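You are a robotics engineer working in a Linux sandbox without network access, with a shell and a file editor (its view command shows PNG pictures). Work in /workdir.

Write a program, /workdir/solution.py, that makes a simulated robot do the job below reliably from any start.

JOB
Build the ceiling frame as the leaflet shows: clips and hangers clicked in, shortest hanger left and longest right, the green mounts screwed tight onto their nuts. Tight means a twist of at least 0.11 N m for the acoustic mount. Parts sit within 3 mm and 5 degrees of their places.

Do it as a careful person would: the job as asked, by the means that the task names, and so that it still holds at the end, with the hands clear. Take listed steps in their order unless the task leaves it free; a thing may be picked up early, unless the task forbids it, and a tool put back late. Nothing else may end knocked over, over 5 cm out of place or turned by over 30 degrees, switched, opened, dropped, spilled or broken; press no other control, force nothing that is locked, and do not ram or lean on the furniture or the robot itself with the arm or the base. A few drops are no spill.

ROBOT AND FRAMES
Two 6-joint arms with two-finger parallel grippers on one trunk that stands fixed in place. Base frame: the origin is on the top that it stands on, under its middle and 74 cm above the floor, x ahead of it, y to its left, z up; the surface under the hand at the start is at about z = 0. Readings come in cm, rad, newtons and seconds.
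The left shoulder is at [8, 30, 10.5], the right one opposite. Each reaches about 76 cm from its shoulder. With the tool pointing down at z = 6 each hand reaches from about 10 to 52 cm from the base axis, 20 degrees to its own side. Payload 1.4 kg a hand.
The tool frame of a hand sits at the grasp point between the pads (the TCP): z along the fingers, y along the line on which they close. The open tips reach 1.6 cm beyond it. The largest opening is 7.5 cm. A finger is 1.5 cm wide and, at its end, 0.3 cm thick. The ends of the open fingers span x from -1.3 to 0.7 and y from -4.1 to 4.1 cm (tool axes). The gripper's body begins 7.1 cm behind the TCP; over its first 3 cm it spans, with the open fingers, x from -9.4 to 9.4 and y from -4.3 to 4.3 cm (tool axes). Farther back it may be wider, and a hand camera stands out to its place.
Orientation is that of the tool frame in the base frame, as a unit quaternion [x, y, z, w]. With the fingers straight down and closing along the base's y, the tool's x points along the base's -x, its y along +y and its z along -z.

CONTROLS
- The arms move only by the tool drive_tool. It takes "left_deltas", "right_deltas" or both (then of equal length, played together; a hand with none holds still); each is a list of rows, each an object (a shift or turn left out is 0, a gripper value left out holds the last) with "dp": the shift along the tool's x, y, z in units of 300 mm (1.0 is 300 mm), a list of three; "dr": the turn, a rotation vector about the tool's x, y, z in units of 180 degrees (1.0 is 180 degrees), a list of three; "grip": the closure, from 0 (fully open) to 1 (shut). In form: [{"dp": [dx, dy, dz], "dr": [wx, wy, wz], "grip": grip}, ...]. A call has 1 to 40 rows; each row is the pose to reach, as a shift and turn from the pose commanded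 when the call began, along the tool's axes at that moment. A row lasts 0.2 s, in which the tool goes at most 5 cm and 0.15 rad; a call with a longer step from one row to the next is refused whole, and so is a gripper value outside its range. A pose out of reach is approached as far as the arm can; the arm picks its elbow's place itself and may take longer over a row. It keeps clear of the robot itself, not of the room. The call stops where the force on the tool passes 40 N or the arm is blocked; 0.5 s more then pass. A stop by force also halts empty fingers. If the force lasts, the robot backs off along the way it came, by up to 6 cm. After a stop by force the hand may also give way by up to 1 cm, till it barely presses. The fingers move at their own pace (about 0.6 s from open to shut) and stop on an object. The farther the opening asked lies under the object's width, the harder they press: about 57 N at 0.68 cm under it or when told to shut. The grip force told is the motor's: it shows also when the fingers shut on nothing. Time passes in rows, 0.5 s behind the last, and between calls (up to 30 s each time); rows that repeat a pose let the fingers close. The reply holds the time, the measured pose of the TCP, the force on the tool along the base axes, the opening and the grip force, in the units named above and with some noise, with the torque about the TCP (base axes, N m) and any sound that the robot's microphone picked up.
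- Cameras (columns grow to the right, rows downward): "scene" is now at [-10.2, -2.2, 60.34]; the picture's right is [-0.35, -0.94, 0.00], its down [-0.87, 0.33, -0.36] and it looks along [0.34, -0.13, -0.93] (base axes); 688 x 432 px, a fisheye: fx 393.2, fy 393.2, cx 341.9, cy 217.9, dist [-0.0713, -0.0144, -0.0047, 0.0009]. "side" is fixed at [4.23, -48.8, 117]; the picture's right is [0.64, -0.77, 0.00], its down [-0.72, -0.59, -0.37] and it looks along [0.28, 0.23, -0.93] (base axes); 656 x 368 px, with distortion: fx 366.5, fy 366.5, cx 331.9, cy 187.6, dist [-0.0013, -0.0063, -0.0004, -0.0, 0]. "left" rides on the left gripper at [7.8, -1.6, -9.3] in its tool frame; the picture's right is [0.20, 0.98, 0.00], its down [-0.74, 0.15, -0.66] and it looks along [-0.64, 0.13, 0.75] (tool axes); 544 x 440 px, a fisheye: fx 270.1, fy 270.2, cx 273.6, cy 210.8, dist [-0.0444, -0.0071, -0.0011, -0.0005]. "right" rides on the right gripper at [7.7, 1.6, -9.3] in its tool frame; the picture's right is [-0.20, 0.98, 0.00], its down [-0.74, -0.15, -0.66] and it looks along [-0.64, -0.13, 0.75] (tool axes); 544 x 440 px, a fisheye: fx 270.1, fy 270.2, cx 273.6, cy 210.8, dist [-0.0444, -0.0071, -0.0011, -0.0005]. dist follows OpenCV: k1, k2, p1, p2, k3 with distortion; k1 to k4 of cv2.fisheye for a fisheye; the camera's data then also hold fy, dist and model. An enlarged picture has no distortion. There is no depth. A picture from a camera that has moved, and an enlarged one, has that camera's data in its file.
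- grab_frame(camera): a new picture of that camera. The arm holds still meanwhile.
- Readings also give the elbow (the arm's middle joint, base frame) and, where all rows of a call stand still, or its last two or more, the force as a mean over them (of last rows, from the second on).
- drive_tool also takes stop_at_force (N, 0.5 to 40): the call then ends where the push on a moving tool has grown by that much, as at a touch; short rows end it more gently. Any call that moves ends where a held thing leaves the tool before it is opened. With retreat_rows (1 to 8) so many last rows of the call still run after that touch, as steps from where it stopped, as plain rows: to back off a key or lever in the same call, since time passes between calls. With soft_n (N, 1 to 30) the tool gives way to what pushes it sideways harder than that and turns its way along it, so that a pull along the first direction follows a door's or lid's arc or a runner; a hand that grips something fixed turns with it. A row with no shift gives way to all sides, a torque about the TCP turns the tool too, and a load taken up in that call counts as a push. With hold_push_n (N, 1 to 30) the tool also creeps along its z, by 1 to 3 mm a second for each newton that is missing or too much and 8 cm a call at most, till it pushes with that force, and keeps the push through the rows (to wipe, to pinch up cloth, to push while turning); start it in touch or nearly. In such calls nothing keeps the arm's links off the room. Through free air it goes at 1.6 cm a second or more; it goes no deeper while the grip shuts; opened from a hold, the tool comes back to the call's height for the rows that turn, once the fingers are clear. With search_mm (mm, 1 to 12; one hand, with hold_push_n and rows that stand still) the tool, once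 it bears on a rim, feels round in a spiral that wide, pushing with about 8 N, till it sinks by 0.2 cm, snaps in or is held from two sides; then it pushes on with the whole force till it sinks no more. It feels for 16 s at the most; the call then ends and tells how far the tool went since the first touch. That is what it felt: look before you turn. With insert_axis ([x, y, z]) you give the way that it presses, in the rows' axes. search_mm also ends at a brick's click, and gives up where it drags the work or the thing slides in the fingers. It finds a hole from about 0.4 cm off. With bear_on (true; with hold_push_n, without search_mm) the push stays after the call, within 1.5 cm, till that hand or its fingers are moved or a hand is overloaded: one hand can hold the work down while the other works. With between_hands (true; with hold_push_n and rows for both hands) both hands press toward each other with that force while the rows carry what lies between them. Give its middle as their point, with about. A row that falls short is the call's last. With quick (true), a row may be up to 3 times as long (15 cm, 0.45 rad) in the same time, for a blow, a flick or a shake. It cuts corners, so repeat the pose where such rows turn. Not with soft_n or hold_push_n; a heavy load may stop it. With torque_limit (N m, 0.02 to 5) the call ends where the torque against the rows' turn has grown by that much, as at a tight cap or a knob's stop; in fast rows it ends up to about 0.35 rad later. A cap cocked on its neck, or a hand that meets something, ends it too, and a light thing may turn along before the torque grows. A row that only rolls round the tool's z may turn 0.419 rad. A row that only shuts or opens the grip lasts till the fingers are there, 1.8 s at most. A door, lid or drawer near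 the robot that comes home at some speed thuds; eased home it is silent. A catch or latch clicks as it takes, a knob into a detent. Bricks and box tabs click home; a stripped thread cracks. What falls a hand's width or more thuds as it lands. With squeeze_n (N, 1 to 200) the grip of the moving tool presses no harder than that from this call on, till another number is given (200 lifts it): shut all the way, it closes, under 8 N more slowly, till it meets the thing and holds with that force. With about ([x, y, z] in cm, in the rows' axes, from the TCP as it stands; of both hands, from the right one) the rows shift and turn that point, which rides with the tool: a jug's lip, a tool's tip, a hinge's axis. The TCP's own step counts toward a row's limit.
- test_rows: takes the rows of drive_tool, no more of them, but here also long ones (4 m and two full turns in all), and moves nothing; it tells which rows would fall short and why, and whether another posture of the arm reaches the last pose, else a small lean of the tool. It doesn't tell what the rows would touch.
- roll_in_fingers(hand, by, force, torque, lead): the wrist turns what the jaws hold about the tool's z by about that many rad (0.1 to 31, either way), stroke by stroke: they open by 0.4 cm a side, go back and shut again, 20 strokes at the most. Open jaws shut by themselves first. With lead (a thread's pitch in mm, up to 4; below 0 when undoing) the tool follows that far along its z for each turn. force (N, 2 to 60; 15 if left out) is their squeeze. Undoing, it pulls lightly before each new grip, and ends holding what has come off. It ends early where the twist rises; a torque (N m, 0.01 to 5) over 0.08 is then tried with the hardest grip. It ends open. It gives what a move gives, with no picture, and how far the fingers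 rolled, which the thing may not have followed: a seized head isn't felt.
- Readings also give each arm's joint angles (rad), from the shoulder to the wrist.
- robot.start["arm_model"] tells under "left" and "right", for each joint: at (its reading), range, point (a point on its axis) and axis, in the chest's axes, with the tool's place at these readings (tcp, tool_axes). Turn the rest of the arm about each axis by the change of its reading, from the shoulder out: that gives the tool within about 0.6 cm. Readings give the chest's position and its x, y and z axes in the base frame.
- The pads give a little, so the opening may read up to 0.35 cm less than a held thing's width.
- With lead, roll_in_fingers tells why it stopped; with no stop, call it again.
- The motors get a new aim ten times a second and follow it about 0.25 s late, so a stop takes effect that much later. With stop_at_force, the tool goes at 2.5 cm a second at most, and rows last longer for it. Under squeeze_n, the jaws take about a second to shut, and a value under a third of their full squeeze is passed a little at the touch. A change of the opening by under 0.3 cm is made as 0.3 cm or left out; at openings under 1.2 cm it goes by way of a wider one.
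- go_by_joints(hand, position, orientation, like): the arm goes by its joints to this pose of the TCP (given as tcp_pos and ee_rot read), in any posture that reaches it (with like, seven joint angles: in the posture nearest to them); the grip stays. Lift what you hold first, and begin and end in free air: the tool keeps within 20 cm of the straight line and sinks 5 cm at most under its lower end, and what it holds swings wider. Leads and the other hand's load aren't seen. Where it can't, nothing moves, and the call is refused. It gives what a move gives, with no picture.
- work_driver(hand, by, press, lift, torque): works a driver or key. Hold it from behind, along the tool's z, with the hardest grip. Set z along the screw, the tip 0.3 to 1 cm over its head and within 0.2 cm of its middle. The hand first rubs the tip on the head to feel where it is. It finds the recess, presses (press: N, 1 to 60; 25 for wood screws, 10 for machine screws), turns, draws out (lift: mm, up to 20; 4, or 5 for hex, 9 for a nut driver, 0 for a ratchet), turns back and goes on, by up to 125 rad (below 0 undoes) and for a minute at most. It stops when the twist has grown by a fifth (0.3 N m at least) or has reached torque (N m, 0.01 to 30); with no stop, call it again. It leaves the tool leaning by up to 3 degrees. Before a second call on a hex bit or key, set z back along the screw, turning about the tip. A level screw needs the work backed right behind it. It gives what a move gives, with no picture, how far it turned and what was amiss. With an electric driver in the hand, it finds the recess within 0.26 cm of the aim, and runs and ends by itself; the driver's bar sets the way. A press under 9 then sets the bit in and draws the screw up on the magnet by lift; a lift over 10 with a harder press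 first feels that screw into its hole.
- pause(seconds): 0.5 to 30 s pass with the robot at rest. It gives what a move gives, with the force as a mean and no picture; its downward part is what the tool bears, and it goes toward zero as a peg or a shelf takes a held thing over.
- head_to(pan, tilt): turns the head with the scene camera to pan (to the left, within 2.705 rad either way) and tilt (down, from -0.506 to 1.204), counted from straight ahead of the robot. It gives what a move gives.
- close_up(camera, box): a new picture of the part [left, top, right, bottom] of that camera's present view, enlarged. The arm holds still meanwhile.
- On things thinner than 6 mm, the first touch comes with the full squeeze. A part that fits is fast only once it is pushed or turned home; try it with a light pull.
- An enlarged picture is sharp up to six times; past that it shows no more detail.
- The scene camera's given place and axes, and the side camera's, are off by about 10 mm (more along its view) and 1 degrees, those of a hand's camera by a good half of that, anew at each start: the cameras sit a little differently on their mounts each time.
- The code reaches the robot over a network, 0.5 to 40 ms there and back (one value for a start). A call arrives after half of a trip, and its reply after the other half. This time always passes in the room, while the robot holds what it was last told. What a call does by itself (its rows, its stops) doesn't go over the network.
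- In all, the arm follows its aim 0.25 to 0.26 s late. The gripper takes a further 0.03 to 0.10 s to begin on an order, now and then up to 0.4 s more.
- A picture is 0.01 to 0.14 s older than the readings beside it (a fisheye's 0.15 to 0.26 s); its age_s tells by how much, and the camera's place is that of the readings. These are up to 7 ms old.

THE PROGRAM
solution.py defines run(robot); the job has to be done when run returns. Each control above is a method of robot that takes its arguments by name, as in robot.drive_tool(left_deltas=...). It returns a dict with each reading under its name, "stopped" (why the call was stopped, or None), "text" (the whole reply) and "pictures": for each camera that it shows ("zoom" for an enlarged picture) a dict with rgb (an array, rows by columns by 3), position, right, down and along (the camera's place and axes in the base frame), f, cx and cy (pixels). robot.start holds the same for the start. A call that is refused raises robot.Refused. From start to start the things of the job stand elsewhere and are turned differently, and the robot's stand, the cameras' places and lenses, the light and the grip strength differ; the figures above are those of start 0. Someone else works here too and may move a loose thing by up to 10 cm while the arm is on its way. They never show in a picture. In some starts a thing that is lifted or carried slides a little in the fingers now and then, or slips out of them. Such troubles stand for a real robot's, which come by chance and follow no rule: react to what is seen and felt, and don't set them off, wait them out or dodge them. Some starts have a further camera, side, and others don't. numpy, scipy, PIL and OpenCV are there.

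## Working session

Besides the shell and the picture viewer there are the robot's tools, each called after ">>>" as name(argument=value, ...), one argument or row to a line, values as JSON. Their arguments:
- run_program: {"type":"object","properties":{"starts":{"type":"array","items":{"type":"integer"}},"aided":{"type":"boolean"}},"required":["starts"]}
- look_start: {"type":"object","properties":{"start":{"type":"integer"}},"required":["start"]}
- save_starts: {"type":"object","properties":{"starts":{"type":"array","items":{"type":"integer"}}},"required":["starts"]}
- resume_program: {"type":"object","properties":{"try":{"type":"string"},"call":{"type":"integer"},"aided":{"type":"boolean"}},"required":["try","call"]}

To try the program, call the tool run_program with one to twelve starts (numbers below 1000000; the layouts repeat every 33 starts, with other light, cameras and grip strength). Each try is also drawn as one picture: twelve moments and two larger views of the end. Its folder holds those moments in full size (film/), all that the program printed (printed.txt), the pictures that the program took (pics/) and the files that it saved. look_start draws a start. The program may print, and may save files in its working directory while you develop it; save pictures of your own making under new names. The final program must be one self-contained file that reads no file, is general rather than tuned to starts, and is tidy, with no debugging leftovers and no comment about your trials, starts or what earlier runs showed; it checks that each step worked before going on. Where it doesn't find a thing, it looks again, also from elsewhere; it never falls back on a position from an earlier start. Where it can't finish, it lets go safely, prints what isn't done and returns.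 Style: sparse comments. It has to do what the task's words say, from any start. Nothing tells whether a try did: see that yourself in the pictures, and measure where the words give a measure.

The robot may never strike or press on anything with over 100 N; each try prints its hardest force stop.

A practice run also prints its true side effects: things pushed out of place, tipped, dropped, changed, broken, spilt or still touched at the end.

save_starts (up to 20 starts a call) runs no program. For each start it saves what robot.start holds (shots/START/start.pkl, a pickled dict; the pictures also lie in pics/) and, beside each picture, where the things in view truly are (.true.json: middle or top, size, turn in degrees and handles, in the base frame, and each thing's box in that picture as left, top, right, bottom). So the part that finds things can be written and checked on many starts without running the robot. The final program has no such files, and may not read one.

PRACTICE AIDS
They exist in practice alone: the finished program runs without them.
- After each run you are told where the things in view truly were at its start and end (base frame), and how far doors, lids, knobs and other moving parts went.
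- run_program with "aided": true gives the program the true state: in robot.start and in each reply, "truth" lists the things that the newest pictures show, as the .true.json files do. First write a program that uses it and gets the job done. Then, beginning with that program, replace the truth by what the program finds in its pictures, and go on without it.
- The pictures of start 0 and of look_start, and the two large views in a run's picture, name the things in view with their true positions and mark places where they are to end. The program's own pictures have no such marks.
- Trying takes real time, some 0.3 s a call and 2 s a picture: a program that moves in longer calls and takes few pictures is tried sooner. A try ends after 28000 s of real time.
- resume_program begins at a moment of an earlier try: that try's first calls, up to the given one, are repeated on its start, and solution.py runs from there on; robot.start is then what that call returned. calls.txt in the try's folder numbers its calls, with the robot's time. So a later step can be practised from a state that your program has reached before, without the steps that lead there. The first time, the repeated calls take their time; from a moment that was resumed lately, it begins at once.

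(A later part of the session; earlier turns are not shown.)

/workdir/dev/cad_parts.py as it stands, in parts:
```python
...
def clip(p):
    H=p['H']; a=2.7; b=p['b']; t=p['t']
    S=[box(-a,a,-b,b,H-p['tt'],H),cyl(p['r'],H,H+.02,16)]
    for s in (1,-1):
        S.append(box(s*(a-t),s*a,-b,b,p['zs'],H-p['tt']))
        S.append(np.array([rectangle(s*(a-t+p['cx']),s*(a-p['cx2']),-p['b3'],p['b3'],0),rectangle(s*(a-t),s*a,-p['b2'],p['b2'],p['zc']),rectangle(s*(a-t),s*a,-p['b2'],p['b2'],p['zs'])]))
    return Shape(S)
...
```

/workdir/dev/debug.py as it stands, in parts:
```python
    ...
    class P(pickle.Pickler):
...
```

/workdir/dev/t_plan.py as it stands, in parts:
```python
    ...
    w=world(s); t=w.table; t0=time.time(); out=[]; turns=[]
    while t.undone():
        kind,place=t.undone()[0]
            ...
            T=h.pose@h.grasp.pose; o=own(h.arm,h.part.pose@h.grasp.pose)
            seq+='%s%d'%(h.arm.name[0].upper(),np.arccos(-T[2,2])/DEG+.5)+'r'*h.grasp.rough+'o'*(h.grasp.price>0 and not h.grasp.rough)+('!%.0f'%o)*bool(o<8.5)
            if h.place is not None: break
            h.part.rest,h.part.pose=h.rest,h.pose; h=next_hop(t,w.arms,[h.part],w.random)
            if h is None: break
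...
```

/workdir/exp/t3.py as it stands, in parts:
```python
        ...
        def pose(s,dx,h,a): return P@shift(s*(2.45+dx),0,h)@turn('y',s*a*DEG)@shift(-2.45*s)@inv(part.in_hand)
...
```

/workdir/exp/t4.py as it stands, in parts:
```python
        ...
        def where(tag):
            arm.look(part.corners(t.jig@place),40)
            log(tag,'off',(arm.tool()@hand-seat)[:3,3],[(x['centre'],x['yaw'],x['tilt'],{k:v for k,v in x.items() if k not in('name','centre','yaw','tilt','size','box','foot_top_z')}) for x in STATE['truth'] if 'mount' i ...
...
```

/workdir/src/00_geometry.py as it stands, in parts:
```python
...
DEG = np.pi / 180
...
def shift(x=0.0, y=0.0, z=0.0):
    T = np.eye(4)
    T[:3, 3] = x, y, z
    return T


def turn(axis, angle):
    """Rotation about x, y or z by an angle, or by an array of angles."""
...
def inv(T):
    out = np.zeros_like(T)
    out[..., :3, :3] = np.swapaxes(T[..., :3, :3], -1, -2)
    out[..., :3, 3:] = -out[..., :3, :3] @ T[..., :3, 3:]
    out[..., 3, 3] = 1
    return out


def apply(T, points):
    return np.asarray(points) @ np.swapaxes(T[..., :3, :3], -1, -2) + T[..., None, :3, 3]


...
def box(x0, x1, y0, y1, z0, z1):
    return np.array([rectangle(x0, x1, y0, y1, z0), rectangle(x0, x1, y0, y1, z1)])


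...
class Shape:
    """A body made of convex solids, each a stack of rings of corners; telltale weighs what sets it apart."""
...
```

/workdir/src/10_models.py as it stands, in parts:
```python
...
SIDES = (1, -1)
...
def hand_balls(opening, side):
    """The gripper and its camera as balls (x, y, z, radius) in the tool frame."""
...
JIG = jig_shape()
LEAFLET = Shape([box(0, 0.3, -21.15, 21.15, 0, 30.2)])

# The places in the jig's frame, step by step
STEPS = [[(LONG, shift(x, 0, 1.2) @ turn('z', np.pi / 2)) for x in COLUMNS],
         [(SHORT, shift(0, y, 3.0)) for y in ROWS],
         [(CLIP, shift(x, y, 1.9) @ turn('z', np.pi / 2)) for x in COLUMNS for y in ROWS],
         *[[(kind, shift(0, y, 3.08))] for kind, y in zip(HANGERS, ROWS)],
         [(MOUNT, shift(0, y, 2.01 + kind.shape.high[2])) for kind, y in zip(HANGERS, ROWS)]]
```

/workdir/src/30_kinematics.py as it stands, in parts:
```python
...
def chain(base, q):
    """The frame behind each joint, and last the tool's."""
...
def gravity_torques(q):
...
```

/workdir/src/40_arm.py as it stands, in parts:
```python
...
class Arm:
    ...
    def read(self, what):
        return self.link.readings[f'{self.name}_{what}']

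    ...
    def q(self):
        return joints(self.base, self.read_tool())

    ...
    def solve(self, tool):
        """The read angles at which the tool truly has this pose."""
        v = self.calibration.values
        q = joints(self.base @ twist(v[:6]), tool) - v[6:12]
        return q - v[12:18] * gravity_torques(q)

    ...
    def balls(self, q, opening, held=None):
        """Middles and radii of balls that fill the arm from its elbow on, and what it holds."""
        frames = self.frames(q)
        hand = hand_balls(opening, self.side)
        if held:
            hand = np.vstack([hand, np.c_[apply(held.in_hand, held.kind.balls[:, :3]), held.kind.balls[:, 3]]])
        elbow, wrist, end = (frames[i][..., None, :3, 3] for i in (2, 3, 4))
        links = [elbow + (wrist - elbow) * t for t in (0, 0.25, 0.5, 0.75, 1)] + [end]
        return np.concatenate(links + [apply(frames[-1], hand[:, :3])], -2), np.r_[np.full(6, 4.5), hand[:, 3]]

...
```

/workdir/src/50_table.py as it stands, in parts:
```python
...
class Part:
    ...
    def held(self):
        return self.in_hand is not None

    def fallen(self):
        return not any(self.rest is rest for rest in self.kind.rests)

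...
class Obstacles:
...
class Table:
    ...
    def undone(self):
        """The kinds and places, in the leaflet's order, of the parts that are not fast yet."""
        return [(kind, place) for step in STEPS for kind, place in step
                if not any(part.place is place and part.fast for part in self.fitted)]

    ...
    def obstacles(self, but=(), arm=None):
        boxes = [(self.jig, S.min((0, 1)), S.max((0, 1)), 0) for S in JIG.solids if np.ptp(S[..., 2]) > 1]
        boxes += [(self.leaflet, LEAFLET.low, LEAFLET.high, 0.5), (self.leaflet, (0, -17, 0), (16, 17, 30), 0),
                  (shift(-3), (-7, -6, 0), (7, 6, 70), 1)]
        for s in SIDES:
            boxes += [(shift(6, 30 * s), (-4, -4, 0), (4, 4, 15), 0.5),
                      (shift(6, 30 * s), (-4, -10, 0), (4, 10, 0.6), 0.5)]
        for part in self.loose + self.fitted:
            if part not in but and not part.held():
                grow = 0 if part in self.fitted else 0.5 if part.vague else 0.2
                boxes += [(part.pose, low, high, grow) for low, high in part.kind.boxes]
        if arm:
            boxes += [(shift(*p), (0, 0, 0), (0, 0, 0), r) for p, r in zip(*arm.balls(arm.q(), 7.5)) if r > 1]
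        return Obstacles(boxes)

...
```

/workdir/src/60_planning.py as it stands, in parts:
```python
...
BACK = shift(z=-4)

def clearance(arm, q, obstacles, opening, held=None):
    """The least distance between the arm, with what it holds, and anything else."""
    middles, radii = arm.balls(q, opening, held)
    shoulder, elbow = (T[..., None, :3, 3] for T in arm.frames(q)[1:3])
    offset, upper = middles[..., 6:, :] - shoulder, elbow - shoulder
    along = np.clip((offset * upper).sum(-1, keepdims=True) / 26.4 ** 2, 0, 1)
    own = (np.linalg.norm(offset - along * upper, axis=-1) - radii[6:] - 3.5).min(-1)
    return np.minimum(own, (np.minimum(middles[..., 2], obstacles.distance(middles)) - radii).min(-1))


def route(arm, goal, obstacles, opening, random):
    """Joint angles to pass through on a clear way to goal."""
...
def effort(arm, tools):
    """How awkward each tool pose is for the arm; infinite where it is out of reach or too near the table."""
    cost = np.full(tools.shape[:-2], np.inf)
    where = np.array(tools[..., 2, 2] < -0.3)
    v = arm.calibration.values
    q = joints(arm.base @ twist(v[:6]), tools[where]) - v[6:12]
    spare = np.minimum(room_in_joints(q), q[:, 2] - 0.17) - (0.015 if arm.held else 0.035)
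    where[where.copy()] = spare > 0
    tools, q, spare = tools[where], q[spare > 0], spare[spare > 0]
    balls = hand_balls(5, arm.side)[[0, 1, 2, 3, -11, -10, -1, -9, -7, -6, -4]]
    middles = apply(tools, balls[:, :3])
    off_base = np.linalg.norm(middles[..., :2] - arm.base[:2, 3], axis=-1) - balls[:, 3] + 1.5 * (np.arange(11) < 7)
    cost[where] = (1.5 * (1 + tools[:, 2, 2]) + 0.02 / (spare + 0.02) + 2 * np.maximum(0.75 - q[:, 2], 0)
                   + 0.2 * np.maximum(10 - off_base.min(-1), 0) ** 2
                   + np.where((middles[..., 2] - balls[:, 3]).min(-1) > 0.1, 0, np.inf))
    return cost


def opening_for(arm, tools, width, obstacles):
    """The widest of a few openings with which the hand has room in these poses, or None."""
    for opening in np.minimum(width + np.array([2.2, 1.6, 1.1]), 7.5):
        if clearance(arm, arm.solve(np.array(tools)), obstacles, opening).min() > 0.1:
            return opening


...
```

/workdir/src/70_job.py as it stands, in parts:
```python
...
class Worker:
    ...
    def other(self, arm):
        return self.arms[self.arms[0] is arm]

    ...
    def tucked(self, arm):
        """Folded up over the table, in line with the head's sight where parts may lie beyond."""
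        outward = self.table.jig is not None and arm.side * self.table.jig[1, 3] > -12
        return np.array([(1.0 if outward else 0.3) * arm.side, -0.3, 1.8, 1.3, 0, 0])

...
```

```bash
cd /workdir; cp -r src /tmp/src_bak3; python3 - <<'E'
import re
def sub(f,a,b):
    s=open(f).read(); assert s.count(a)==1,(f,a,s.count(a)); open(f,'w').write(s.replace(a,b))
sub('src/10_models.py','''LEAFLET = Shape([box(0, 0.3, -21.15, 21.15, 0, 30.2)])
''','''LEAFLET = Shape([box(0, 0.3, -21.15, 21.15, 0, 30.2)])

# The head's pole and the arms' bases as boxes, and the balls round a hand that the robot keeps off them
STAND = [(shift(), (-4.4, -4.4, 0), (4.4, 4.4, 7.4), 0),
         (shift(0.6, 0, 9) @ turn('y', -20 * DEG), (-2, -2.1, 0), (2, 2.1, 60), 0),
         *[(shift(6, 30 * s), (-3.5, -y, 0), (3.5, y, z), 0) for s in SIDES for y, z in ((10.9, 7), (3.5, 13.3))]]
GUARD = np.array([(-3.95, 0, -7.15, 7.4), (8.3, -1.85, -11.3, 2), (-0.35, 3.5, -0.5, 2), (-0.35, -3.5, -0.5, 2)])
''')
sub('src/50_table.py','''        boxes += [(self.leaflet, LEAFLET.low, LEAFLET.high, 0.5), (self.leaflet, (0, -17, 0), (16, 17, 30), 0),
                  (shift(-3), (-7, -6, 0), (7, 6, 70), 1)]
        for s in SIDES:
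            boxes += [(shift(6, 30 * s), (-4, -4, 0), (4, 4, 15), 0.5),
                      (shift(6, 30 * s), (-4, -10, 0), (4, 10, 0.6), 0.5)]
''','''        boxes += [(self.leaflet, LEAFLET.low, LEAFLET.high, 0.5), (self.leaflet, (0, -17, 0), (16, 17, 30), 0), *STAND]
''')
sub('src/60_planning.py','''def clearance(arm, q, obstacles, opening, held=None):
    """The least distance between the arm, with what it holds, and anything else."""
    middles, radii = arm.balls(q, opening, held)
    shoulder, elbow = (T[..., None, :3, 3] for T in arm.frames(q)[1:3])
    offset, upper = middles[..., 6:, :] - shoulder, elbow - shoulder
    along = np.clip((offset * upper).sum(-1, keepdims=True) / 26.4 ** 2, 0, 1)
    own = (np.linalg.norm(offset - along * upper, axis=-1) - radii[6:] - 3.5).min(-1)
    return np.minimum(own, (np.minimum(middles[..., 2], obstacles.distance(middles)) - radii).min(-1))
''','''def off_body(arm, q, held=None):
    """How far the hand, with what it holds, keeps from the stand and from its own upper arm."""
    frames, balls = chain(arm.base, q), GUARD * (1, arm.side, 1, 1)
    if held:
        balls = np.vstack([balls, held.balls_in_hand()])
    middles = apply(frames[-1], balls[:, :3])
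    offset, upper = middles - frames[1][..., None, :3, 3], frames[1][..., None, :3, 2]
    along = np.clip((offset * upper).sum(-1, keepdims=True), 0, 26.4)
    distance = np.minimum(np.linalg.norm(offset - along * upper, axis=-1) - 4.4, Obstacles(STAND).distance(middles))
    return (distance - balls[:, 3]).min(-1)


def clearance(arm, q, obstacles, opening, held=None):
    """The least distance between the arm, with what it holds, and anything else."""
    middles, radii = arm.balls(q, opening, held)
    distance = np.minimum(middles[..., 2], obstacles.distance(middles))
    return np.minimum(off_body(arm, q, held), (distance - radii).min(-1))
''')
sub('src/60_planning.py','''    balls = hand_balls(5, arm.side)[[0, 1, 2, 3, -11, -10, -1, -9, -7, -6, -4]]
    middles = apply(tools, balls[:, :3])
    off_base = np.linalg.norm(middles[..., :2] - arm.base[:2, 3], axis=-1) - balls[:, 3] + 1.5 * (np.arange(11) < 7)
    cost[where] = (1.5 * (1 + tools[:, 2, 2]) + 0.02 / (spare + 0.02) + 2 * np.maximum(0.75 - q[:, 2], 0)
                   + 0.2 * np.maximum(10 - off_base.min(-1), 0) ** 2
                   + np.where((middles[..., 2] - balls[:, 3]).min(-1) > 0.1, 0, np.inf))
''','''    balls = hand_balls(5, arm.side)[[0, 1, 2, 3, -11, -10, -1, -9, -7, -6, -4]]
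    low = (apply(tools, balls[:, :3])[..., 2] - balls[:, 3]).min(-1) < 0.1
    room, near = np.full(len(q), 9.0), ~low & (tools[:, 0, 3] < 30)
    if near.any():
        room[near] = off_body(arm, q[near] - v[12:18] * gravity_torques(q[near]))
    cost[where] = (1.5 * (1 + tools[:, 2, 2]) + 0.02 / (spare + 0.02) + 2 * np.maximum(0.75 - q[:, 2], 0)
                   + 0.4 * np.maximum(3.5 - room, 0) ** 2 + np.where(low | (room < 0), np.inf, 0))
''')
sub('src/40_arm.py','''            hand = np.vstack([hand, np.c_[apply(held.in_hand, held.kind.balls[:, :3]), held.kind.balls[:, 3]]])
''','''            hand = np.vstack([hand, held.balls_in_hand()])
''')
sub('src/50_table.py','''    def fallen(self):''','''    def balls_in_hand(self):
        return np.c_[apply(self.in_hand, self.kind.balls[:, :3]), self.kind.balls[:, 3]]

    def fallen(self):''')
s=open('dev/t_plan.py').read()
s=re.sub(r"def own\(arm,T\):.*?\.min\(\)\n","def own(arm,T): return off_body(arm,arm.solve(T))\n",s,flags=re.S).replace("('!%.0f'%o)*bool(o<8.5)","('!%.1f'%o)*bool(o<2.5)")
s=s.replace("            if h.place is not None: break\n","""            a=h.arm; a.q=lambda a=a:w.tucked(a); P=h.part.pose@h.grasp.pose; ob=t.obstacles(arm=w.other(a))
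            op=opening_for(a,[P,P@shift(z=-1),P@BACK],h.grasp.width,t.obstacles([part]))
            try: route(a,a.solve(P@BACK),ob,op,w.random)
            except Trouble: seq+='[noway]'
            a.q=lambda a=a,P=P:a.solve(shift(z=4)@P); a.held=part; part.in_hand=inv(h.grasp.pose); ob=t.obstacles(arm=w.other(a))
            try: route(a,a.solve(shift(z=2)@T@shift(z=-1) if h.place is None else shift(z=kind.entry+1.5)@T),ob,h.grasp.width,w.random)
            except Trouble: seq+='[nocarry]'
            a.held=part.in_hand=None; a.q=lambda a=a:w.tucked(a)
            if h.place is not None: break
""").replace("    while t.undone():","    for a in w.arms: a.q=lambda a=a:w.tucked(a)\n    while t.undone():")
open('dev/t_plan.py','w').write(s)
E
cat dev/env.py; export OMP_NUM_THREADS=1 OPENBLAS_NUM_THREADS=1; (python3 dev/t_plan.py $(seq 0 2 32) > /tmp/a.txt 2>&1 &  python3 dev/t_plan.py $(seq 1 2 31) > /tmp/b.txt 2>&1; wait); sort -n /tmp/a.txt /tmp/b.txt
```

```text
import sys,json,glob,pickle,time; sys.path.insert(0,'/workdir/dev')
for _f in sorted(glob.glob('/workdir/src/*.py')): exec(compile(open(_f).read(),_f,'exec'))
from u import load,pin,save
from mont import mont
np.set_printoptions(precision=2,suppress=True,linewidth=170)
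def draw(view,shape,T,cover=(),im=None,sc=1,col=(0,255,0),step=3):
    if im is None: im=cv2.resize(view.rgb,None,fx=sc,fy=sc,interpolation=cv2.INTER_CUBIC)
    _,uv,_=view.outline(shape,T,cover,step)
    for u in (uv+.5)*sc-.5: im[int(round(u[1])),int(round(u[0]))]=col
    return im
def show(ims,cols=3,sc=1,out='/workdir/out/m.png'): mont([np.ascontiguousarray(i[...,::-1]) for i in ims],cols,out,sc)
def deg(x): return np.r_[x[:3],x[3:]/DEG]
0 -16 sc:L0R0 sh:L52R12 mh:L18R52R12 lh:L0rL60R12 mm:L32R16 [168, 150, 150] 10s
1 12 cc:R0L6 cc:R18L6 cc:R24L6 sh:L52L6 mh:L24rL52L12 lh:L4L60L24 mm:L24L16 [246, 150, 138] 11s
2 0 cc:R18L12 sh:L2L52L12 mh:L0rL52R18 lh:L60R18 [216, 132, 132] 8s
3 -11 cc:R24R18 sh:L2L52R12 mh:L18L52R12 lh:L68R12 mm:L16R16 mm:L0R16 [150, 150, 150] 10s
4 -16 sc:L0R8 cc:R36R12 sh:L16rL52R12 mh:L24rL52R12 lh:L8rL60R12 mm:L32R16 mm:L32R16 [168, 156, 150] 13s
5 24 cc:R0L0 cc:R0L6 cc:R12L6 cc:R12L6 sh:L42R52L6 mh:L40rR52L12 lh:L20R60L12 mm:L49rL16 [246, 180, 150] 17s
6 -17 sc:L0R0 sc:L8R8 sh:L68R12 mh:L52R12 lh:L0rL60R12 mm:L24R16 [168, 162, 150] 11s
7 4 cc:R0L6 sh:L8rL52L6 mh:L52L18 lh:L0rL60R18 [240, 150, 132] 10s
8 23 cc:R0L6 cc:R0L6 cc:R6L6 cc:R12L6 cc:L24!0.8 sh:L40rR52L6 mh:L48rR52L12 lh:L60L12 [246, 180, 138] 17s
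9 -16 sc:L0R8 sh:L2L52R12 mh:L18R52R12 lh:L68R12 mm:L24R16 [168, 150, 150] 10s
10 -15 sc:L8oR8 cc:R30R12 sh:L68R12 mh:L2R52R12 lh:L60!2.1R12 [168, 150, 150] 9s
11 -1 cc:R18!2.1 cc:R12R30 sh:L52L6 mh:L8rL52R12 lh:L68R12 mm:L24L16 [246, 150, 150] 9s
12 23 lc:R16L0 cc:R6L6 cc:R6L6 cc:R6L6 sh:L26R52L6 mh:L32rR52L12 lh:L60L12 [246, 186, 138] 11s
13 -27 sc:R8!2.3 sh:L52R6 mh:L52R12 lh:L60R12 mm:R32R16 mm:L48R16 [246, 186, 150] 8s
14 -8 sc:L16!1.9 sh:L68L12 mh:L52R12 lh:L0rL60R12 mm:L0R16 [162, 138, 144] 9s
15 -16 lc:R40R0 sc:L0R0 sh:L52R12 mh:L16rL52R12 lh:L0rL60R12 mm:L8R16 mm:L40R16 [156, 162, 150] 12s
16 23 cc:R0L6 cc:R6L6 cc:R6L6 cc:L12L6 cc:R42L6 sh:L32rL52L6 mh:L18R52L12 lh:L60L12 [246, 186, 138] 16s
17 12 lc:R0L0 cc:R0L6 cc:R6L6 cc:R0L6 sh:L10R52L6 mh:L32rR52L12 lh:L68L24 mm:L40L16 [246, 150, 138] 13s
18 -16 sc:L0R8 cc:R48R12 sh:L2L52R12 mh:L16rL52R12 lh:L60R12 [168, 150, 150] 9s
19 -26 cc:R54R6 sh:L68R6 mh:L24rL52R12 lh:L60R12 mm:R0R16 mm:L32R16 [246, 186, 150] 10s
20 -28 lc:R0rR0 cc:R52rR6 sh:L60R6 mh:L52R12 lh:L68!1.5R12 mm:L16R16 [246, 186, 144] 9s
21 -25 sc:R8!1.0 cc:R42R6 cc:R54R6 sh:L52R6 mh:L18R52R12 lh:R44!1.6L60R12 mm:L24R16 [246, 180, 144] 10s
22 -6 sc:R0o!0.8 cc:R24L18 sh:L2L52L12 mh:L6L52R12 lh:L0rL60R12 mm:L0R16 mm:L16R16 [150, 144, 138] 12s
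23 -16 sc:L0R8 sh:L2L52R12 mh:L52R12 lh:L8rL60R12 mm:L0R16 [168, 156, 150] 9s
24 25 cc:L18!1.8 cc:R0L0 cc:R30L6 sh:L16rL52L6 mh:L34R52L12 lh:L4R60L12 mm:L55rL16 [246, 180, 132] 13s
25 -6 sc:R8!2.5 sh:L2L52L12 mh:L8rL52R12 lh:L0rL60R12 mm:L0R16 [150, 144, 138] 11s
26 -8 sc:L16R8 cc:R12L18 sh:L52L12 mh:L16rL52R12 lh:L8rL60R12 mm:L32R16 [150, 138, 144] 13s
27 -17 sc:L0R8 sh:L2L52R12 mh:L10R52R12 lh:L68R12 mm:L16R16 mm:L32R16 [174, 162, 150] 11s
28 12 lc:R0L8 cc:R0L0 cc:R0L6 cc:R18L6 sh:L16rL52L6 mh:L32rR52L12 lh:L4L60L24 mm:L40L16 [246, 150, 138] 14s
29 9 cc:R0L0 cc:R12L0 sh:L10L52L6 mh:L52L12 lh:L0rL60R18 [246, 174, 144] 12s
30 23 cc:R0L6 cc:R6L6 cc:R12L6 sh:L2R52L6 mh:L42R52L12 lh:L36R60L12 [246, 180, 138] 11s
31 23 cc:R0L6 cc:R18L6 cc:R30L6 sh:L34R52L6 mh:L68L12 lh:L16rL60L12 [246, 180, 138] 11s
32 -6 cc:R42L18 sh:L0rL52L12 mh:L10L52R12 lh:L68R12 mm:L24R16 [150, 144, 138] 10s
```

```bash
cd /workdir; awk '$1>=180 && $1<=345' runs/038_start41/log.txt | grep -v " fit \| \. drive" | cut -c1-200 | head -70
```

```text
 183  306.1 HOP long channel left [32.   0.9  0.9] lean 0 to [28.  25.8  3.5] lean 0 w 4.7 PLACE cost 2.6
 190  315.2 LINEUP [0.09 3.45 1.96] [-3.15 -1.09 -2.33]
 195  321.0 LINEUP [ 0.18 -0.11  1.51] [-0.77  0.18 -0.1 ]
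 200  325.3 LINEUP [0.   0.08 1.7 ] [-0.13  0.82 -0.18]
 206  334.4 SEATED [-0.07  0.5   0.29]
 209  337.5 INSPECT long channel 0.63 408 [ 0.22  0.19  0.38  0.18 -2.61  0.08]
 209  337.5 PRINT Setback: the long channel does not lie in its place
 210  339.3 HOP long channel left [27.8 25.1  2.5] lean 3 to [42.4 25.9  3.5] lean 0 w 4.7 PLACE cost 2.9
 210  339.3 > pick left long channel 
 222  356.7 HOP long channel left [28.  25.   2.7] lean 4 to [42.4 25.9  3.5] lean 0 w 4.7 PLACE cost 2.7
 226  365.2 LINEUP [ 0.16 -0.02  1.61] [ 0.5 -0.6 -0.8]
 231  369.6 LINEUP [-0.2  -0.61  1.84] [-6.37  0.16 -1.97]
 236  374.6 LINEUP [-0.12 -0.34  1.97] [-5.05 -0.19  0.99]
 240  378.4 LINEUP [ 0.38 -0.23  1.  ] [-0.77 -2.01  1.66]
 245  386.6 SEATED [-0.26  0.91  0.49]
 246  388.3 PRINT Setback: the long channel does not go in
 247  389.3 HOP long channel left [28.  25.   2.7] lean 4 to [42.4 24.1  3.5] lean 0 w 4.7 PLACE cost 2.8
 254  400.5 LINEUP [-0.02  0.12  1.45] [-0.27 -1.51  0.24]
 259  404.7 LINEUP [0.07 0.15 1.57] [-0.07 -1.05  0.51]
 264  409.0 LINEUP [ 0.1  -0.07  1.61] [-0.05 -1.68 -0.06]
 266  410.4 LINEUP [-0.02 -0.07  1.63] [-0.03 -0.57 -0.17]
 273  420.5 SEATED [0.28 0.14 0.44]
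 276  423.4 INSPECT long channel 0.62 582 [-0.03 -0.47  0.62 -2.78 -3.23  0.2 ]
 276  423.4 PRINT Setback: the long channel does not lie in its place
 277  425.0 HOP long channel left [42.8 24.9  2.7] lean 13 to [28.  26.2  3.6] lean 16 w 4.7 PLACE cost 3.0
 277  425.0 > pick left long channel 
 286  440.0 HOP long channel left [42.8 24.9  2.5] lean 13 to [28.  26.2  3.6] lean 16 w 4.7 PLACE cost 3.0
 292  446.1 LINEUP [-0.18  0.19  1.52] [-0.37 -0.15 -0.06]
 296  449.5 LINEUP [0.01 0.06 1.54] [0.08 0.22 0.12]
 302  458.7 SEATED [0.29 0.06 0.5 ]
 303  460.4 PRINT Setback: the long channel does not go in
 304  461.5 HOP long channel left [42.8 24.9  2.5] lean 13 to [42.4 26.3  3.6] lean 16 w 4.7 PLACE cost 2.9
 309  466.5 LINEUP [0.01 3.89 1.73] [-2.81  0.87 -1.89]
 314  472.2 LINEUP [0.01 1.02 1.61] [-0.11 -0.16  0.37]
 318  475.7 LINEUP [0.04 0.23 1.59] [-0.02  0.27  0.18]
 320  477.2 LINEUP [0.01 0.13 1.57] [-0.05  0.25  0.08]
 325  485.4 SEATED [-0.07 -0.    0.13]
 328  488.3 INSPECT long channel 0.72 622 [-0.19 -0.04 -0.02 -2.04  0.08 -0.15]
 329  490.1 HOP long channel left [24.3 -7.   0.9] lean 0 to [28.  24.   3.5] lean 0 w 4.7 PLACE cost 3.0
 329  490.1 > pick left long channel 
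 339  503.1 HOP long channel left [24.1 -6.9  0.9] lean 0 to [28.  24.   3.5] lean 0 w 4.7 PLACE cost 2.8
 340  505.0 PRINT Setback: the long channel is gone
 341  506.0 REFIND long channel [30.   1.2  7.6]
 341  506.0 > survey 
 341  506.0 > search_by_hand 
```

```bash
cd /workdir; awk '$1>=183 && $1<=247' runs/038_start41/log.txt | sed 's/ M \[[^]]*\]//; s/left hand out of reach, approached as far as the arm can/OOR/' | cut -c1-190 | head -120
```

```text
 183  306.1 HOP long channel left [32.   0.9  0.9] lean 0 to [28.  25.8  3.5] lean 0 w 4.7 PLACE cost 2.6
 183  306.1 > fit left  
 184  309.9  . drive l 14  [28.63 24.19  6.63] F [-1.7 -0.5 -3.2] w 4.64 57.1 
 185  309.9  fit left pic 185 long channel s 0.44 0.38 n 325 p 3 sur 2.3 [-0.39  0.08  0.22 -0.62  2.07 -0.78]
 185  309.9  fit left pic 185 long channel s 0.50 0.47 n 350 p 3 sur 1.6 [ 0.06 -0.38 -0.72 -4.44 -6.09  2.32]
 185  309.9  fit left pic 185 frame s 0.57 0.57 n 390 p 124 sur 1.7 [-0.07  0.13 -0.16 -0.03  0.05 -0.16]
 186  312.4  . drive l 5  [28.79 24.73  5.72] F [-0.7 -0.2  0.6] w 4.64 57.4 
 187  313.3  . drive l 2  [28.8  24.84  5.67] F [-1.4 -0.6  1. ] w 4.64 56.4 
 188  314.3  . drive l 2  [28.82 24.84  5.66] F [ 2.  -1.1  2. ] w 4.64 57.1 
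 189  315.2  . drive l 2  [28.79 24.81  5.58] F [ 1.5 -0.1  2.2] w 4.64 57.1 
 190  315.2  fit left pic 190 long channel s 0.44 0.38 n 452 p 4 sur 1.1 [-0.06 -0.04 -0.08 -0.65 -1.53 -0.13]
 190  315.2  fit left pic 190 long channel s 0.55 0.54 n 494 p 4 sur 3.9 [ 3.09  0.08  0.38 -0.66  3.76 -1.89]
 190  315.2  fit left pic 190 frame s 0.59 0.59 n 424 p 145 sur 1.2 [-0.04 -0.1  -0.06 -0.22  0.05  0.11]
 190  315.2 LINEUP [0.09 3.45 1.96] [-3.15 -1.09 -2.33]
 191  318.2  . drive l 7  [28.34 21.25  4.97] F [ 0.5  1.2 -0.3] w 4.64 57.0 
 192  319.1  . drive l 2  [28.62 20.87  5.03] F [-1.   2.  -1.6] w 4.64 56.9 
 193  320.0  . drive l 2  [28.92 20.87  5.15] F [-0.3  0.1 -1.7] w 4.64 56.3 
 194  321.0  . drive l 2  [28.96 20.9   5.15] F [ 0.5 -0.2 -1.2] w 4.64 56.9 
 195  321.0  fit left pic 195 long channel s 0.52 0.58 n 399 p -1 sur 1.2 [ 0.24 -0.   -0.05  0.18 -0.06 -0.22]
 195  321.0  fit left pic 195 frame s 0.58 0.58 n 382 p 126 sur 0.7 [-0.08 -0.   -0.    0.12  0.   -0.03]
 195  321.0 LINEUP [ 0.18 -0.11  1.51] [-0.77  0.18 -0.1 ]
 196  322.4  . drive l 2  [28.88 20.94  5.1 ] F [ 0.9  0.4 -0.7] w 4.64 56.4 
 197  323.4  . drive l 2  [28.89 20.94  5.14] F [ 1.  -1.2 -1.5] w 4.64 57.0 
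 198  324.3  . drive l 2  [28.79 20.92  5.34] F [ 0.4 -0.7 -2.2] w 4.64 57.3 
 199  325.3  . drive l 2  [28.77 20.99  5.27] F [ 0.  -0.2 -2.5] w 4.64 57.0 
 200  325.3  fit left pic 200 long channel s 0.55 0.56 n 351 p 2 sur 1.0 [ 0.13  0.03  0.04  1.02  0.17 -0.06]
 200  325.3  fit left pic 200 frame s 0.59 0.59 n 393 p 135 sur 1.0 [-0.11  0.08 -0.03  0.11  0.1   0.12]
 200  325.3 LINEUP [0.   0.08 1.7 ] [-0.13  0.82 -0.18]
 201  329.7  . drive l 17  [28.7  21.27  4.13] F [ 1.6 -0.8  1.5] w 4.64 56.6 
 202  330.7  . drive l 2  [28.69 21.36  3.93] F [ 1.  -1.4  1.8] w 4.64 56.9 
 203  331.6  . drive l 2  [28.7  21.38  3.85] F [-0.3 -0.8  4. ] w 4.64 56.9 
 204  332.6  . drive l 2  [28.69 21.37  3.84] F [ 1.  -1.2  7.3] w 4.64 56.9 
 205  333.5  . drive l 2  [28.7  21.37  3.82] F [ 1.6 -2.2 10. ] w 4.64 56.9 
 206  334.4  . drive l 2  [28.67 21.39  3.87] F [ 0.9 -1.1  1.2] w 4.64 56.4 
 206  334.4 SEATED [-0.07  0.5   0.29]
 207  335.5  . drive l 2  [28.99 21.26  3.87] F [ 1.1 -1.   0.9] w 5.63 0.1 
 208  337.5  . drive l 7  [28.79 21.34  8.3 ] F [ 0.5 -0.4 -0.9] w 5.64 0.1 
 209  337.5  fit left pic 209 frame s 0.65 0.65 n 475 p 190 sur 0.8 [-0.1   0.02 -0.   -0.02  0.08  0.11]
 209  337.5  fit left pic 209 long channel s 0.63 0.62 n 408 p 1 sur 2.1 [ 0.22  0.19  0.38  0.18 -2.61  0.08]
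 209  337.5 INSPECT long channel 0.63 408 [ 0.22  0.19  0.38  0.18 -2.61  0.08]
 209  337.5 ! trouble in fit the long channel does not lie in its place
 209  337.5 PRINT Setback: the long channel does not lie in its place
 210  339.3 HOP long channel left [27.8 25.1  2.5] lean 3 to [42.4 25.9  3.5] lean 0 w 4.7 PLACE cost 2.9
 210  339.3 > pick left long channel 
 211  345.3  . drive l 27  [28.84 22.19  7.88] F [-0.3 -0.3 -1.3] w 6.94 0.1 
 212  345.3  fit left pic 212 long channel s 0.58 0.70 n 471 p -2 sur 1.2 [ 0.02 -0.23  0.23 -2.85 -0.17  0.37]
 212  345.3  fit left pic 212 long channel s 0.60 0.70 n 624 p -2 sur 0.7 [-0.47 -0.24  0.26 -3.22 -0.22  0.37]
 213  347.2  . drive l 4  [29.04 22.55  5.93] F [ 0.2 -0.2  0.1] w 6.94 0.1 
 214  347.2  fit left pic 214 long channel s 0.57 0.71 n 377 p -2 sur 0.4 [-0.12 -0.05  0.   -0.69 -0.09 -0.32]
 214  347.2  fit left pic 214 long channel s 0.57 0.70 n 382 p -2 sur 0.2 [-0.2  -0.06  0.02 -1.02 -0.09 -0.33]
 215  349.1  . drive l 4  [29.25 22.52  4.01] F [0.1 0.5 0.2] w 6.94 0.1 
 216  350.1  . drive l 2  [28.88 22.34  3.72] F [0.7 0.4 0. ] w 6.94 0.0 
 217  351.0  . drive l 2  [28.89 22.35  3.73] F [ 0.1  1.6 -0.2] w 6.94 0.1 
 218  352.0  . drive l 2  [29.08 22.43  3.91] F [-1.9 -1.1 -0.8] w 6.94 0.0 
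 219  353.6  . drive l 2 {'squeeze_n': 200} [29.08 22.48  3.91] F [ 0.1 -0.9  1. ] w 4.65 56.6 
 220  355.3  . drive l 6  [28.91 22.56  7.43] F [-0.3 -1.  -2.5] w 4.65 57.4 
 221  355.3  fit left pic 221 long channel s 0.52 0.67 n 333 p -2 sur 0.5 [-0.02 -0.02 -0.03 -0.14  0.32  0.53]
 222  356.7 HOP long channel left [28.  25.   2.7] lean 4 to [42.4 25.9  3.5] lean 0 w 4.7 PLACE cost 2.7
 222  356.7 > fit left  
 223  363.6  . drive l 28  [43.33 23.99  6.68] F [-2.4  1.5 -2.4] w 4.65 57.1 
 224  363.6  fit left pic 224 long channel s 0.55 0.68 n 385 p -2 sur 2.6 [-0.03  0.09 -0.15  3.58  1.04 -0.14]
 224  363.6  fit left pic 224 frame s 0.65 0.65 n 231 p 92 sur 1.5 [ 0.05  0.04  0.01  0.12 -0.16 -0.34]
 225  365.2  . drive l 3  [43.24 24.07  5.34] F [-1.1  0.6 -2.4] w 4.65 57.0 
 226  365.2  fit left pic 226 long channel s 0.55 0.68 n 397 p -2 sur 0.3 [-0.01  0.01  0.01  0.37  0.07 -0.04]
 226  365.2  fit left pic 226 frame s 0.68 0.68 n 288 p 125 sur 1.2 [-0.08  0.08 -0.01  0.   -0.05  0.12]
 226  365.2 LINEUP [ 0.16 -0.02  1.61] [ 0.5 -0.6 -0.8]
 227  366.8  . drive l 2  [43.13 24.04  5.32] F [-4.2  1.  -2.2] w 4.65 56.4 
 228  367.7  . drive l 2  [43.22 24.08  5.27] F [ 0.   0.5 -0.4] w 4.65 56.5 
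 229  368.6  . drive l 2  [42.91 24.18  5.18] F [-0.6  0.5 -1.4] w 4.65 56.6 
 230  369.6  . drive l 2  [43.02 24.16  5.2 ] F [ 0.7 -0.1 -2. ] w 4.65 57.0 
 231  369.6  fit left pic 231 long channel s 0.56 0.55 n 376 p 3 sur 4.0 [ 0.68 -0.13  0.38  0.13 -6.26 -2.16]
 231  369.6  fit left pic 231 frame s 0.66 0.66 n 291 p 118 sur 1.1 [-0.06  0.03  0.    0.05 -0.12  0.13]
 231  369.6 LINEUP [-0.2  -0.61  1.84] [-6.37  0.16 -1.97]
 232  371.6  . drive l 5  [43.15 24.15  5.82] F [-1.1  0.9 -0.1] w 4.65 56.2 
 233  372.8  . drive l 3  [43.13 24.29  5.2 ] F [-2.   0.2  0.8] w 4.65 56.2 
 234  373.7  . drive l 2  [43.2  24.38  5.23] F [-0.4 -0.8  0.4] w 4.65 56.1 
 235  374.6  . drive l 2  [43.19 24.38  5.06] F [1.  0.  1.1] w 4.64 55.9 
 236  374.6  fit left pic 236 long channel s 0.49 0.49 n 343 p 0 sur 3.1 [ 0.1  -0.08  0.45  0.25 -4.78  1.12]
 236  374.6  fit left pic 236 frame s 0.61 0.61 n 314 p 112 sur 1.3 [-0.01  0.14 -0.05  0.21 -0.14  0.11]
 236  374.6 LINEUP [-0.12 -0.34  1.97] [-5.05 -0.19  0.99]
 237  376.5  . drive l 4  [43.46 24.49  4.92] F [-2.8  0.3  2.1] w 4.64 55.7 
 238  377.4  . drive l 2  [43.43 24.48  4.94] F [-0.9 -0.3  2.5] w 4.64 55.5 
 239  378.4  . drive l 2  [43.37 24.48  4.89] F [-3.8  0.1  0.8] w 4.64 55.1 
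 240  378.4  fit left pic 240 long channel s 0.65 0.65 n 336 p 0 sur 4.8 [ 0.15  0.28 -0.64  1.98 -1.35  1.78]
 240  378.4  fit left pic 240 frame s 0.61 0.61 n 277 p 101 sur 1.8 [-0.1   0.17 -0.05  0.16 -0.    0.18]
 240  378.4 LINEUP [ 0.38 -0.23  1.  ] [-0.77 -2.01  1.66]
 241  382.8  . drive l 17  [42.86 25.56  4.45] F [-1.2  1.6  1.5] w 4.64 55.6 
 242  383.8  . drive l 2  [42.9  25.55  4.42] F [-1.2  0.9  3.5] w 4.64 55.9 
 243  384.7  . drive l 2  [42.9  25.54  4.38] F [ 0.4 -0.5  6.1] w 4.64 55.5 
 244  385.6  . drive l 2  [42.91 25.53  4.35] F [-0.2  0.2  7.1] w 4.64 55.1 
 245  386.6  . drive l 2  [42.86 25.59  4.42] F [-2.5  1.3  1.1] w 4.64 55.7 
 245  386.6 SEATED [-0.26  0.91  0.49]
 246  388.3  . drive l 6  [43.12 25.54  7.52] F [-2.2  0.6 -1.6] w 4.64 55.3 
 246  388.3 ! trouble in fit the long channel does not go in
 246  388.3 PRINT Setback: the long channel does not go in
 247  389.3 HOP long channel left [28.  25.   2.7] lean 4 to [42.4 24.1  3.5] lean 0 w 4.7 PLACE cost 2.8
 247  389.3 > fit left  
```

```bash
cd /workdir; awk '$1>=165 && $1<=183' runs/038_start41/log.txt | sed 's/ M \[[^]]*\]//' | cut -c1-170; cat dev/fits.py; python3 dev/fits.py runs/038_start41 0.6 182:long 185:long 190:long 195:long 226:long 231:long
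```

```text
 165  279.3  fit left pic 165 short channel s 0.65 0.71 n 507 p 16 sur 1.6 [0.25 0.36 0.08 0.95 0.35 0.19]
 165  279.3  fit left pic 165 long channel s 0.58 0.58 n 598 p 2 sur 2.0 [0.3  0.41 0.15 1.21 0.22 0.26]
 165  279.3  fit left pic 165 long channel s 0.68 0.66 n 496 p 5 sur 2.0 [ 0.17  0.38  0.17  1.27 -0.04  0.38]
 165  279.3  fit left pic 165 short channel s 0.65 0.71 n 507 p 16 sur 1.6 [0.26 0.39 0.08 0.95 0.35 0.2 ]
 165  279.3  fit left pic 165 long channel s 0.59 0.58 n 596 p 2 sur 2.0 [0.31 0.44 0.15 1.21 0.22 0.27]
 165  279.3  fit left pic 165 long channel s 0.68 0.66 n 499 p 5 sur 2.1 [ 0.18  0.41  0.17  1.3  -0.07  0.41]
 166  279.3  fit left pic 166 short channel s 0.60 0.73 n 351 p 10 sur 5.6 [-0.    0.72 -0.2   3.64  0.25  0.23]
 166  279.3  fit left pic 166 long channel s 0.53 0.58 n 396 p 2 sur 5.8 [-0.28  0.74 -0.24  3.75  0.24  0.24]
 166  279.3  fit left pic 166 long channel s 0.51 0.57 n 426 p 1 sur 5.7 [ 0.07  0.7  -0.16  3.71  0.63  0.29]
 167  284.9  . drive l 5  [32.32 60.43 16.56] F [-1.1 -4.2 -2. ] w 7.5 0.1 
 168  284.9  fit left pic 168 short channel s 0.55 0.58 n 736 p 21 sur 1.1 [-0.04  0.33  0.15  0.62  0.01 -0.36]
 168  284.9  fit left pic 168 long channel s 0.43 0.46 n 818 p 1 sur 1.0 [-0.07  0.31  0.14  0.67 -0.11 -0.38]
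 168  284.9  fit left pic 168 long channel s 0.70 0.73 n 505 p 3 sur 6.9 [ 0.16  0.54 -0.17  4.67  0.18 -0.32]
 169  287.1  . drive l 4  [33.78 55.02 15.27] F [0.8 1.3 0.6] w 7.5 0.0 
 170  287.1  fit left pic 170 short channel s 0.66 0.80 n 463 p 20 sur 0.5 [-0.09  0.03  0.06 -0.12 -0.3  -0.08]
 170  287.1  fit left pic 170 long channel s 0.76 0.74 n 403 p 7 sur 0.4 [-0.05  0.03  0.07  0.02  0.08 -0.1 ]
 170  287.1  fit left pic 170 long channel s 0.62 0.66 n 494 p 2 sur 0.4 [-0.04  0.04  0.08  0.01  0.04 -0.09]
 171  289.1  . drive l 3  [29.26 48.73 14.71] F [0.1 0.6 0.7] w 7.5 0.0 
 172  289.1  fit left pic 172 short channel s 0.72 0.81 n 459 p 25 sur 0.2 [-0.01 -0.06  0.03 -0.03  0.02  0.22]
 172  289.1  fit left pic 172 long channel s 0.68 0.68 n 494 p 4 sur 0.4 [-0.04 -0.05  0.06  0.07 -0.19  0.24]
 172  289.1  fit left pic 172 long channel s 0.78 0.76 n 411 p 6 sur 0.3 [-0.03 -0.08  0.03  0.03 -0.22  0.24]
 172  289.1 KNOWN mmo(46,48) mmo(52,54) mmo(62,53) lch(32,1) lha(14,77) lch(24,-7) ccl(23,-19) ccl(46,-9) ccl(3,-10) ccl(35,-21) ccl(45,-26) ccl(23,-31) sha(34,81) mha(50
 173  290.9 HOP long channel left [32.1  0.8  0.9] lean 0 to [28.  25.8  3.5] lean 0 w 4.7 PLACE cost 2.8
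 173  290.9 > pick left long channel 
 174  296.1  . drive l 23  [32.22 -1.42  6.57] F [-4.6  4.4  0.2] w 6.9 0.1 
 175  296.1  fit left pic 175 long channel s 0.43 0.49 n 457 p -1 sur 0.4 [ 0.14 -0.04 -0.11 -0.03 -0.04 -0.06]
 175  296.1  fit left pic 175 long channel s 0.43 0.49 n 457 p -1 sur 0.4 [ 0.14 -0.04 -0.11 -0.01 -0.02 -0.07]
 176  298.2  . drive l 5  [31.87 -1.35  4.24] F [ 1.  -0.9  1. ] w 6.9 0.1 
 177  298.2  fit left pic 177 long channel s 0.41 0.47 n 373 p -1 sur 0.3 [-0.03 -0.11 -0.01  0.04  0.13  0.36]
 177  298.2  fit left pic 177 long channel s 0.41 0.47 n 373 p -1 sur 0.2 [-0.03 -0.11 -0.01  0.05  0.13  0.36]
 178  300.0  . drive l 4  [31.86 -1.31  2.64] F [ 0.2 -0.1  1. ] w 6.9 0.1 
 179  301.0  . drive l 2  [31.9  -1.22  2.4 ] F [-0.1  0.8 -0.4] w 6.9 0.1 
 180  302.6  . drive l 2 {'squeeze_n': 200} [31.9  -1.25  2.32] F [-0.6  0.5  0.5] w 4.64 56.1 
 181  304.4  . drive l 6  [32.05 -1.29  5.47] F [ 0.   0.1 -1.8] w 4.64 56.3 
 182  304.4  fit left pic 182 long channel s 0.40 0.49 n 337 p -2 sur 0.2 [-0.03  0.01  0.05  0.07  0.16  0.06]
 182  304.4  fit left pic 182 long channel s 0.41 0.47 n 415 p -1 sur 0.6 [0.46 0.03 0.06 0.87 0.07 0.1 ]
 183  306.1 HOP long channel left [32.   0.9  0.9] lean 0 to [28.  25.8  3.5] lean 0 w 4.7 PLACE cost 2.6
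 183  306.1 > fit left  
exec(open('/workdir/dev/env.py').read())
d=sys.argv[1]; F=pickle.load(open(d+'/fits.pkl','rb')); sc=float(sys.argv[2]); ims=[]
def picfile(n):
    import os
    if os.path.exists(d+'/p%d.jpg'%n): return d+'/p%d.jpg'%n
    calls=[int(l.split()[0]) for l in open(d+'/calls.txt') if 'close_up' in l]
    return sorted(glob.glob(d+'/pics/*zoom.png'))[calls.index(n)]
for a in sys.argv[3:]:
    n=int(a.split(':')[0]); im=cv2.imread(picfile(n))[...,::-1].copy(); im=np.clip((im/255.)**.75*255,0,255).astype('u1'); best={}
    for f in F:
        if f[0]==n and (':' not in a or a.split(':')[1] in f[1]) and f[2]>=best.get(f[1],(0,0,-1))[2]: best[f[1]]=f
    im=cv2.resize(im,None,fx=sc,fy=sc,interpolation=cv2.INTER_AREA if sc<1 else cv2.INTER_CUBIC)
    for i,f in enumerate(best.values()):
        col=[(0,255,0),(255,0,255),(0,255,255),(255,0,0)][i%4]; u=((f[3].astype(float)+.5)*sc).astype(int); im[u[:,1].clip(0,len(im)-1),u[:,0].clip(0,len(im)-1)]=col
        cv2.putText(im,'%s %.2f'%(f[1],f[2]),(3,30+14*i),0,.45,col,1)
    cv2.putText(im,str(n),(3,14),0,.45,(255,255,0),1); ims.append(im)
show(ims,min(len(ims),max(1,1650//ims[0].shape[1])))
```

View /workdir/out/m.png

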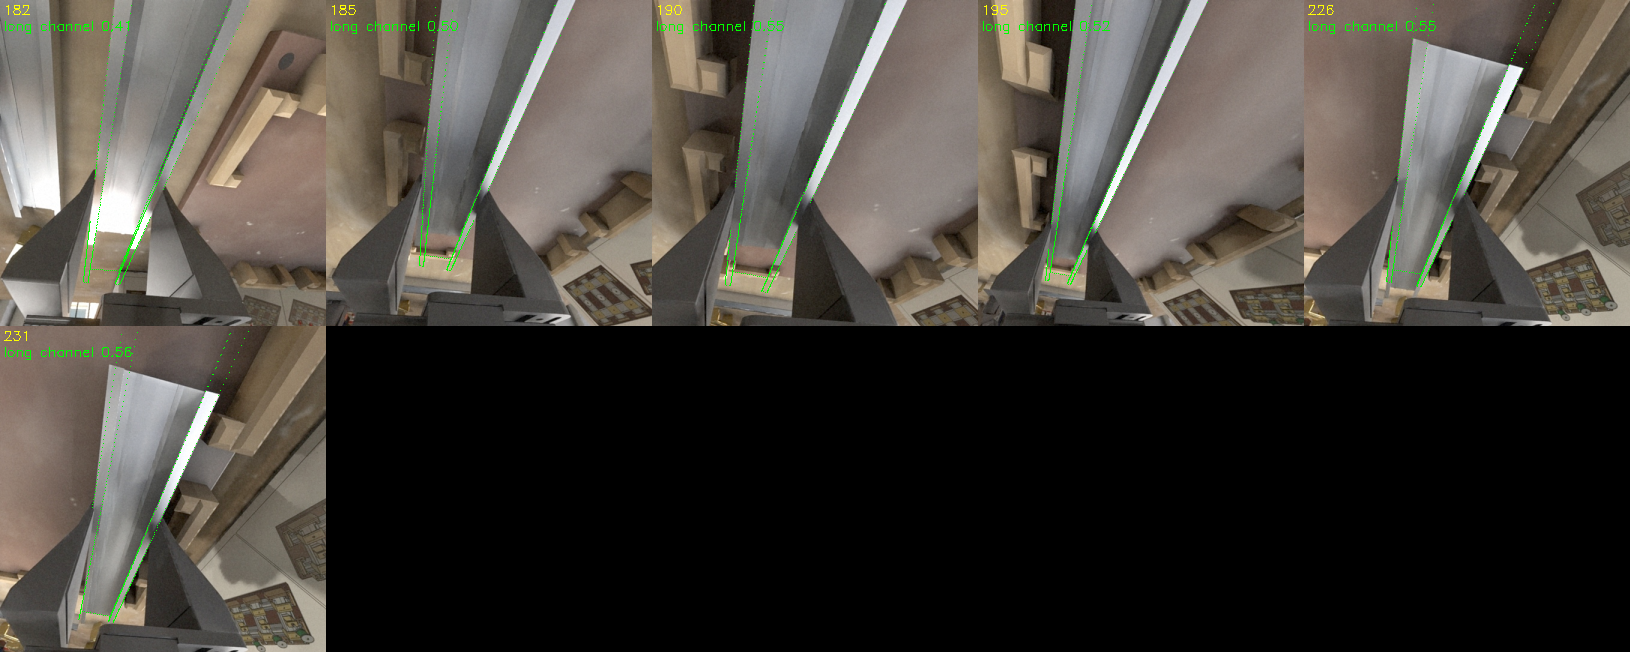

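```bash
cd /workdir; grep "long channel" runs/038_start41/log.txt | awk '$1<160' | cut -c1-150 | tail -22; python3 dev/fits.py runs/038_start41 0.9 175:long 177:long 212:long
```

```text
 101  159.4  fit scene pic 101 long channel s 0.17 0.25 n 365 p -6 sur 1.5 [-0.16 -0.1   0.11  0.32 -0.75 -0.33]
 101  159.4  fit scene pic 101 long channel s 0.15 0.25 n 388 p -7 sur 2.2 [ 3.8  -0.08  0.06  0.21 -1.05 -0.35]
 101  159.4  fit scene pic 101 long channel s 0.17 0.25 n 365 p -5 sur 1.5 [-0.16 -0.1   0.11  0.32 -0.75 -0.32]
 101  159.4  fit scene pic 101 long channel s 0.15 0.21 n 322 p -6 sur 1.4 [ 3.15 -0.07 -0.02 -0.18  0.25 -0.86]
 101  159.4  fit scene pic 101 long channel s 0.17 0.28 n 358 p -7 sur 1.8 [-3.06 -0.09  0.07  0.23 -0.74 -0.38]
 101  159.4  fit scene pic 101 long channel s 0.17 0.26 n 358 p -8 sur 1.7 [ 2.82 -0.08  0.09  0.39 -0.54 -0.4 ]
 121  206.0  fit left pic 121 long channel s 0.83 0.82 n 327 p 6 sur 0.3 [ 0.22  0.16  0.04  0.07  0.   -0.34]
 137  234.7  fit right pic 137 long channel s 0.64 0.63 n 541 p 4 sur 2.1 [ 0.15  0.06  0.08 -1.44  0.29 -0.37]
 153  260.4  fit left pic 153 long channel s 0.36 0.33 n 506 p 3 sur 3.1 [-0.27  1.12  0.53  1.18 -0.24 -0.25]
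 153  260.4  fit left pic 153 long channel s 0.35 0.32 n 515 p 3 sur 3.2 [ 0.24  0.96  1.06  1.45 -0.46 -0.84]
 154  260.4  fit left pic 154 long channel s 0.35 0.32 n 652 p 3 sur 4.8 [ 0.13 -1.51  0.67 -2.34 -0.11 -0.14]
 154  260.4  fit left pic 154 long channel s 0.33 0.32 n 682 p 2 sur 3.0 [-0.18 -0.26 -0.18  1.9   0.12 -0.51]
 154  260.4  fit left pic 154 long channel s 0.33 0.32 n 682 p 2 sur 3.0 [ 0.12  0.23 -0.18 -1.9  -0.1  -0.6 ]
 154  260.4  fit left pic 154 long channel s 0.35 0.32 n 652 p 3 sur 4.8 [-0.2   1.49  0.68  2.36  0.13 -0.24]
 155  260.4  fit left pic 155 long channel s 0.35 0.32 n 651 p 3 sur 4.8 [ 0.13 -1.49  0.7  -2.46 -0.09 -0.17]
 155  260.4  fit left pic 155 long channel s 0.31 0.32 n 691 p 0 sur 3.0 [-0.14 -0.23 -0.15  1.91  0.26 -0.66]
 155  260.4  fit left pic 155 long channel s 0.32 0.32 n 690 p 1 sur 3.1 [ 0.12  0.3  -0.24 -1.92 -0.27 -0.79]
 155  260.4  fit left pic 155 long channel s 0.35 0.32 n 651 p 3 sur 4.8 [-0.19  1.48  0.69  2.49  0.09 -0.29]
 156  260.4  fit left pic 156 long channel s 0.32 0.33 n 521 p 1 sur 1.9 [-0.17  0.08 -0.38 -1.31 -0.1  -0.11]
 156  260.4  fit left pic 156 long channel s 0.32 0.32 n 518 p 1 sur 3.1 [ 0.81  1.02  0.98  0.91 -0.6  -0.97]
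 157  260.4  fit left pic 157 long channel s 0.41 0.47 n 195 p -0 sur 2.3 [ 0.36  0.55  0.28  1.51 -0.45 -0.35]
 157  260.4  fit left pic 157 long channel s 0.41 0.53 n 167 p -1 sur 2.7 [ 3.59  0.57  0.2   1.42 -0.59 -0.39]
```

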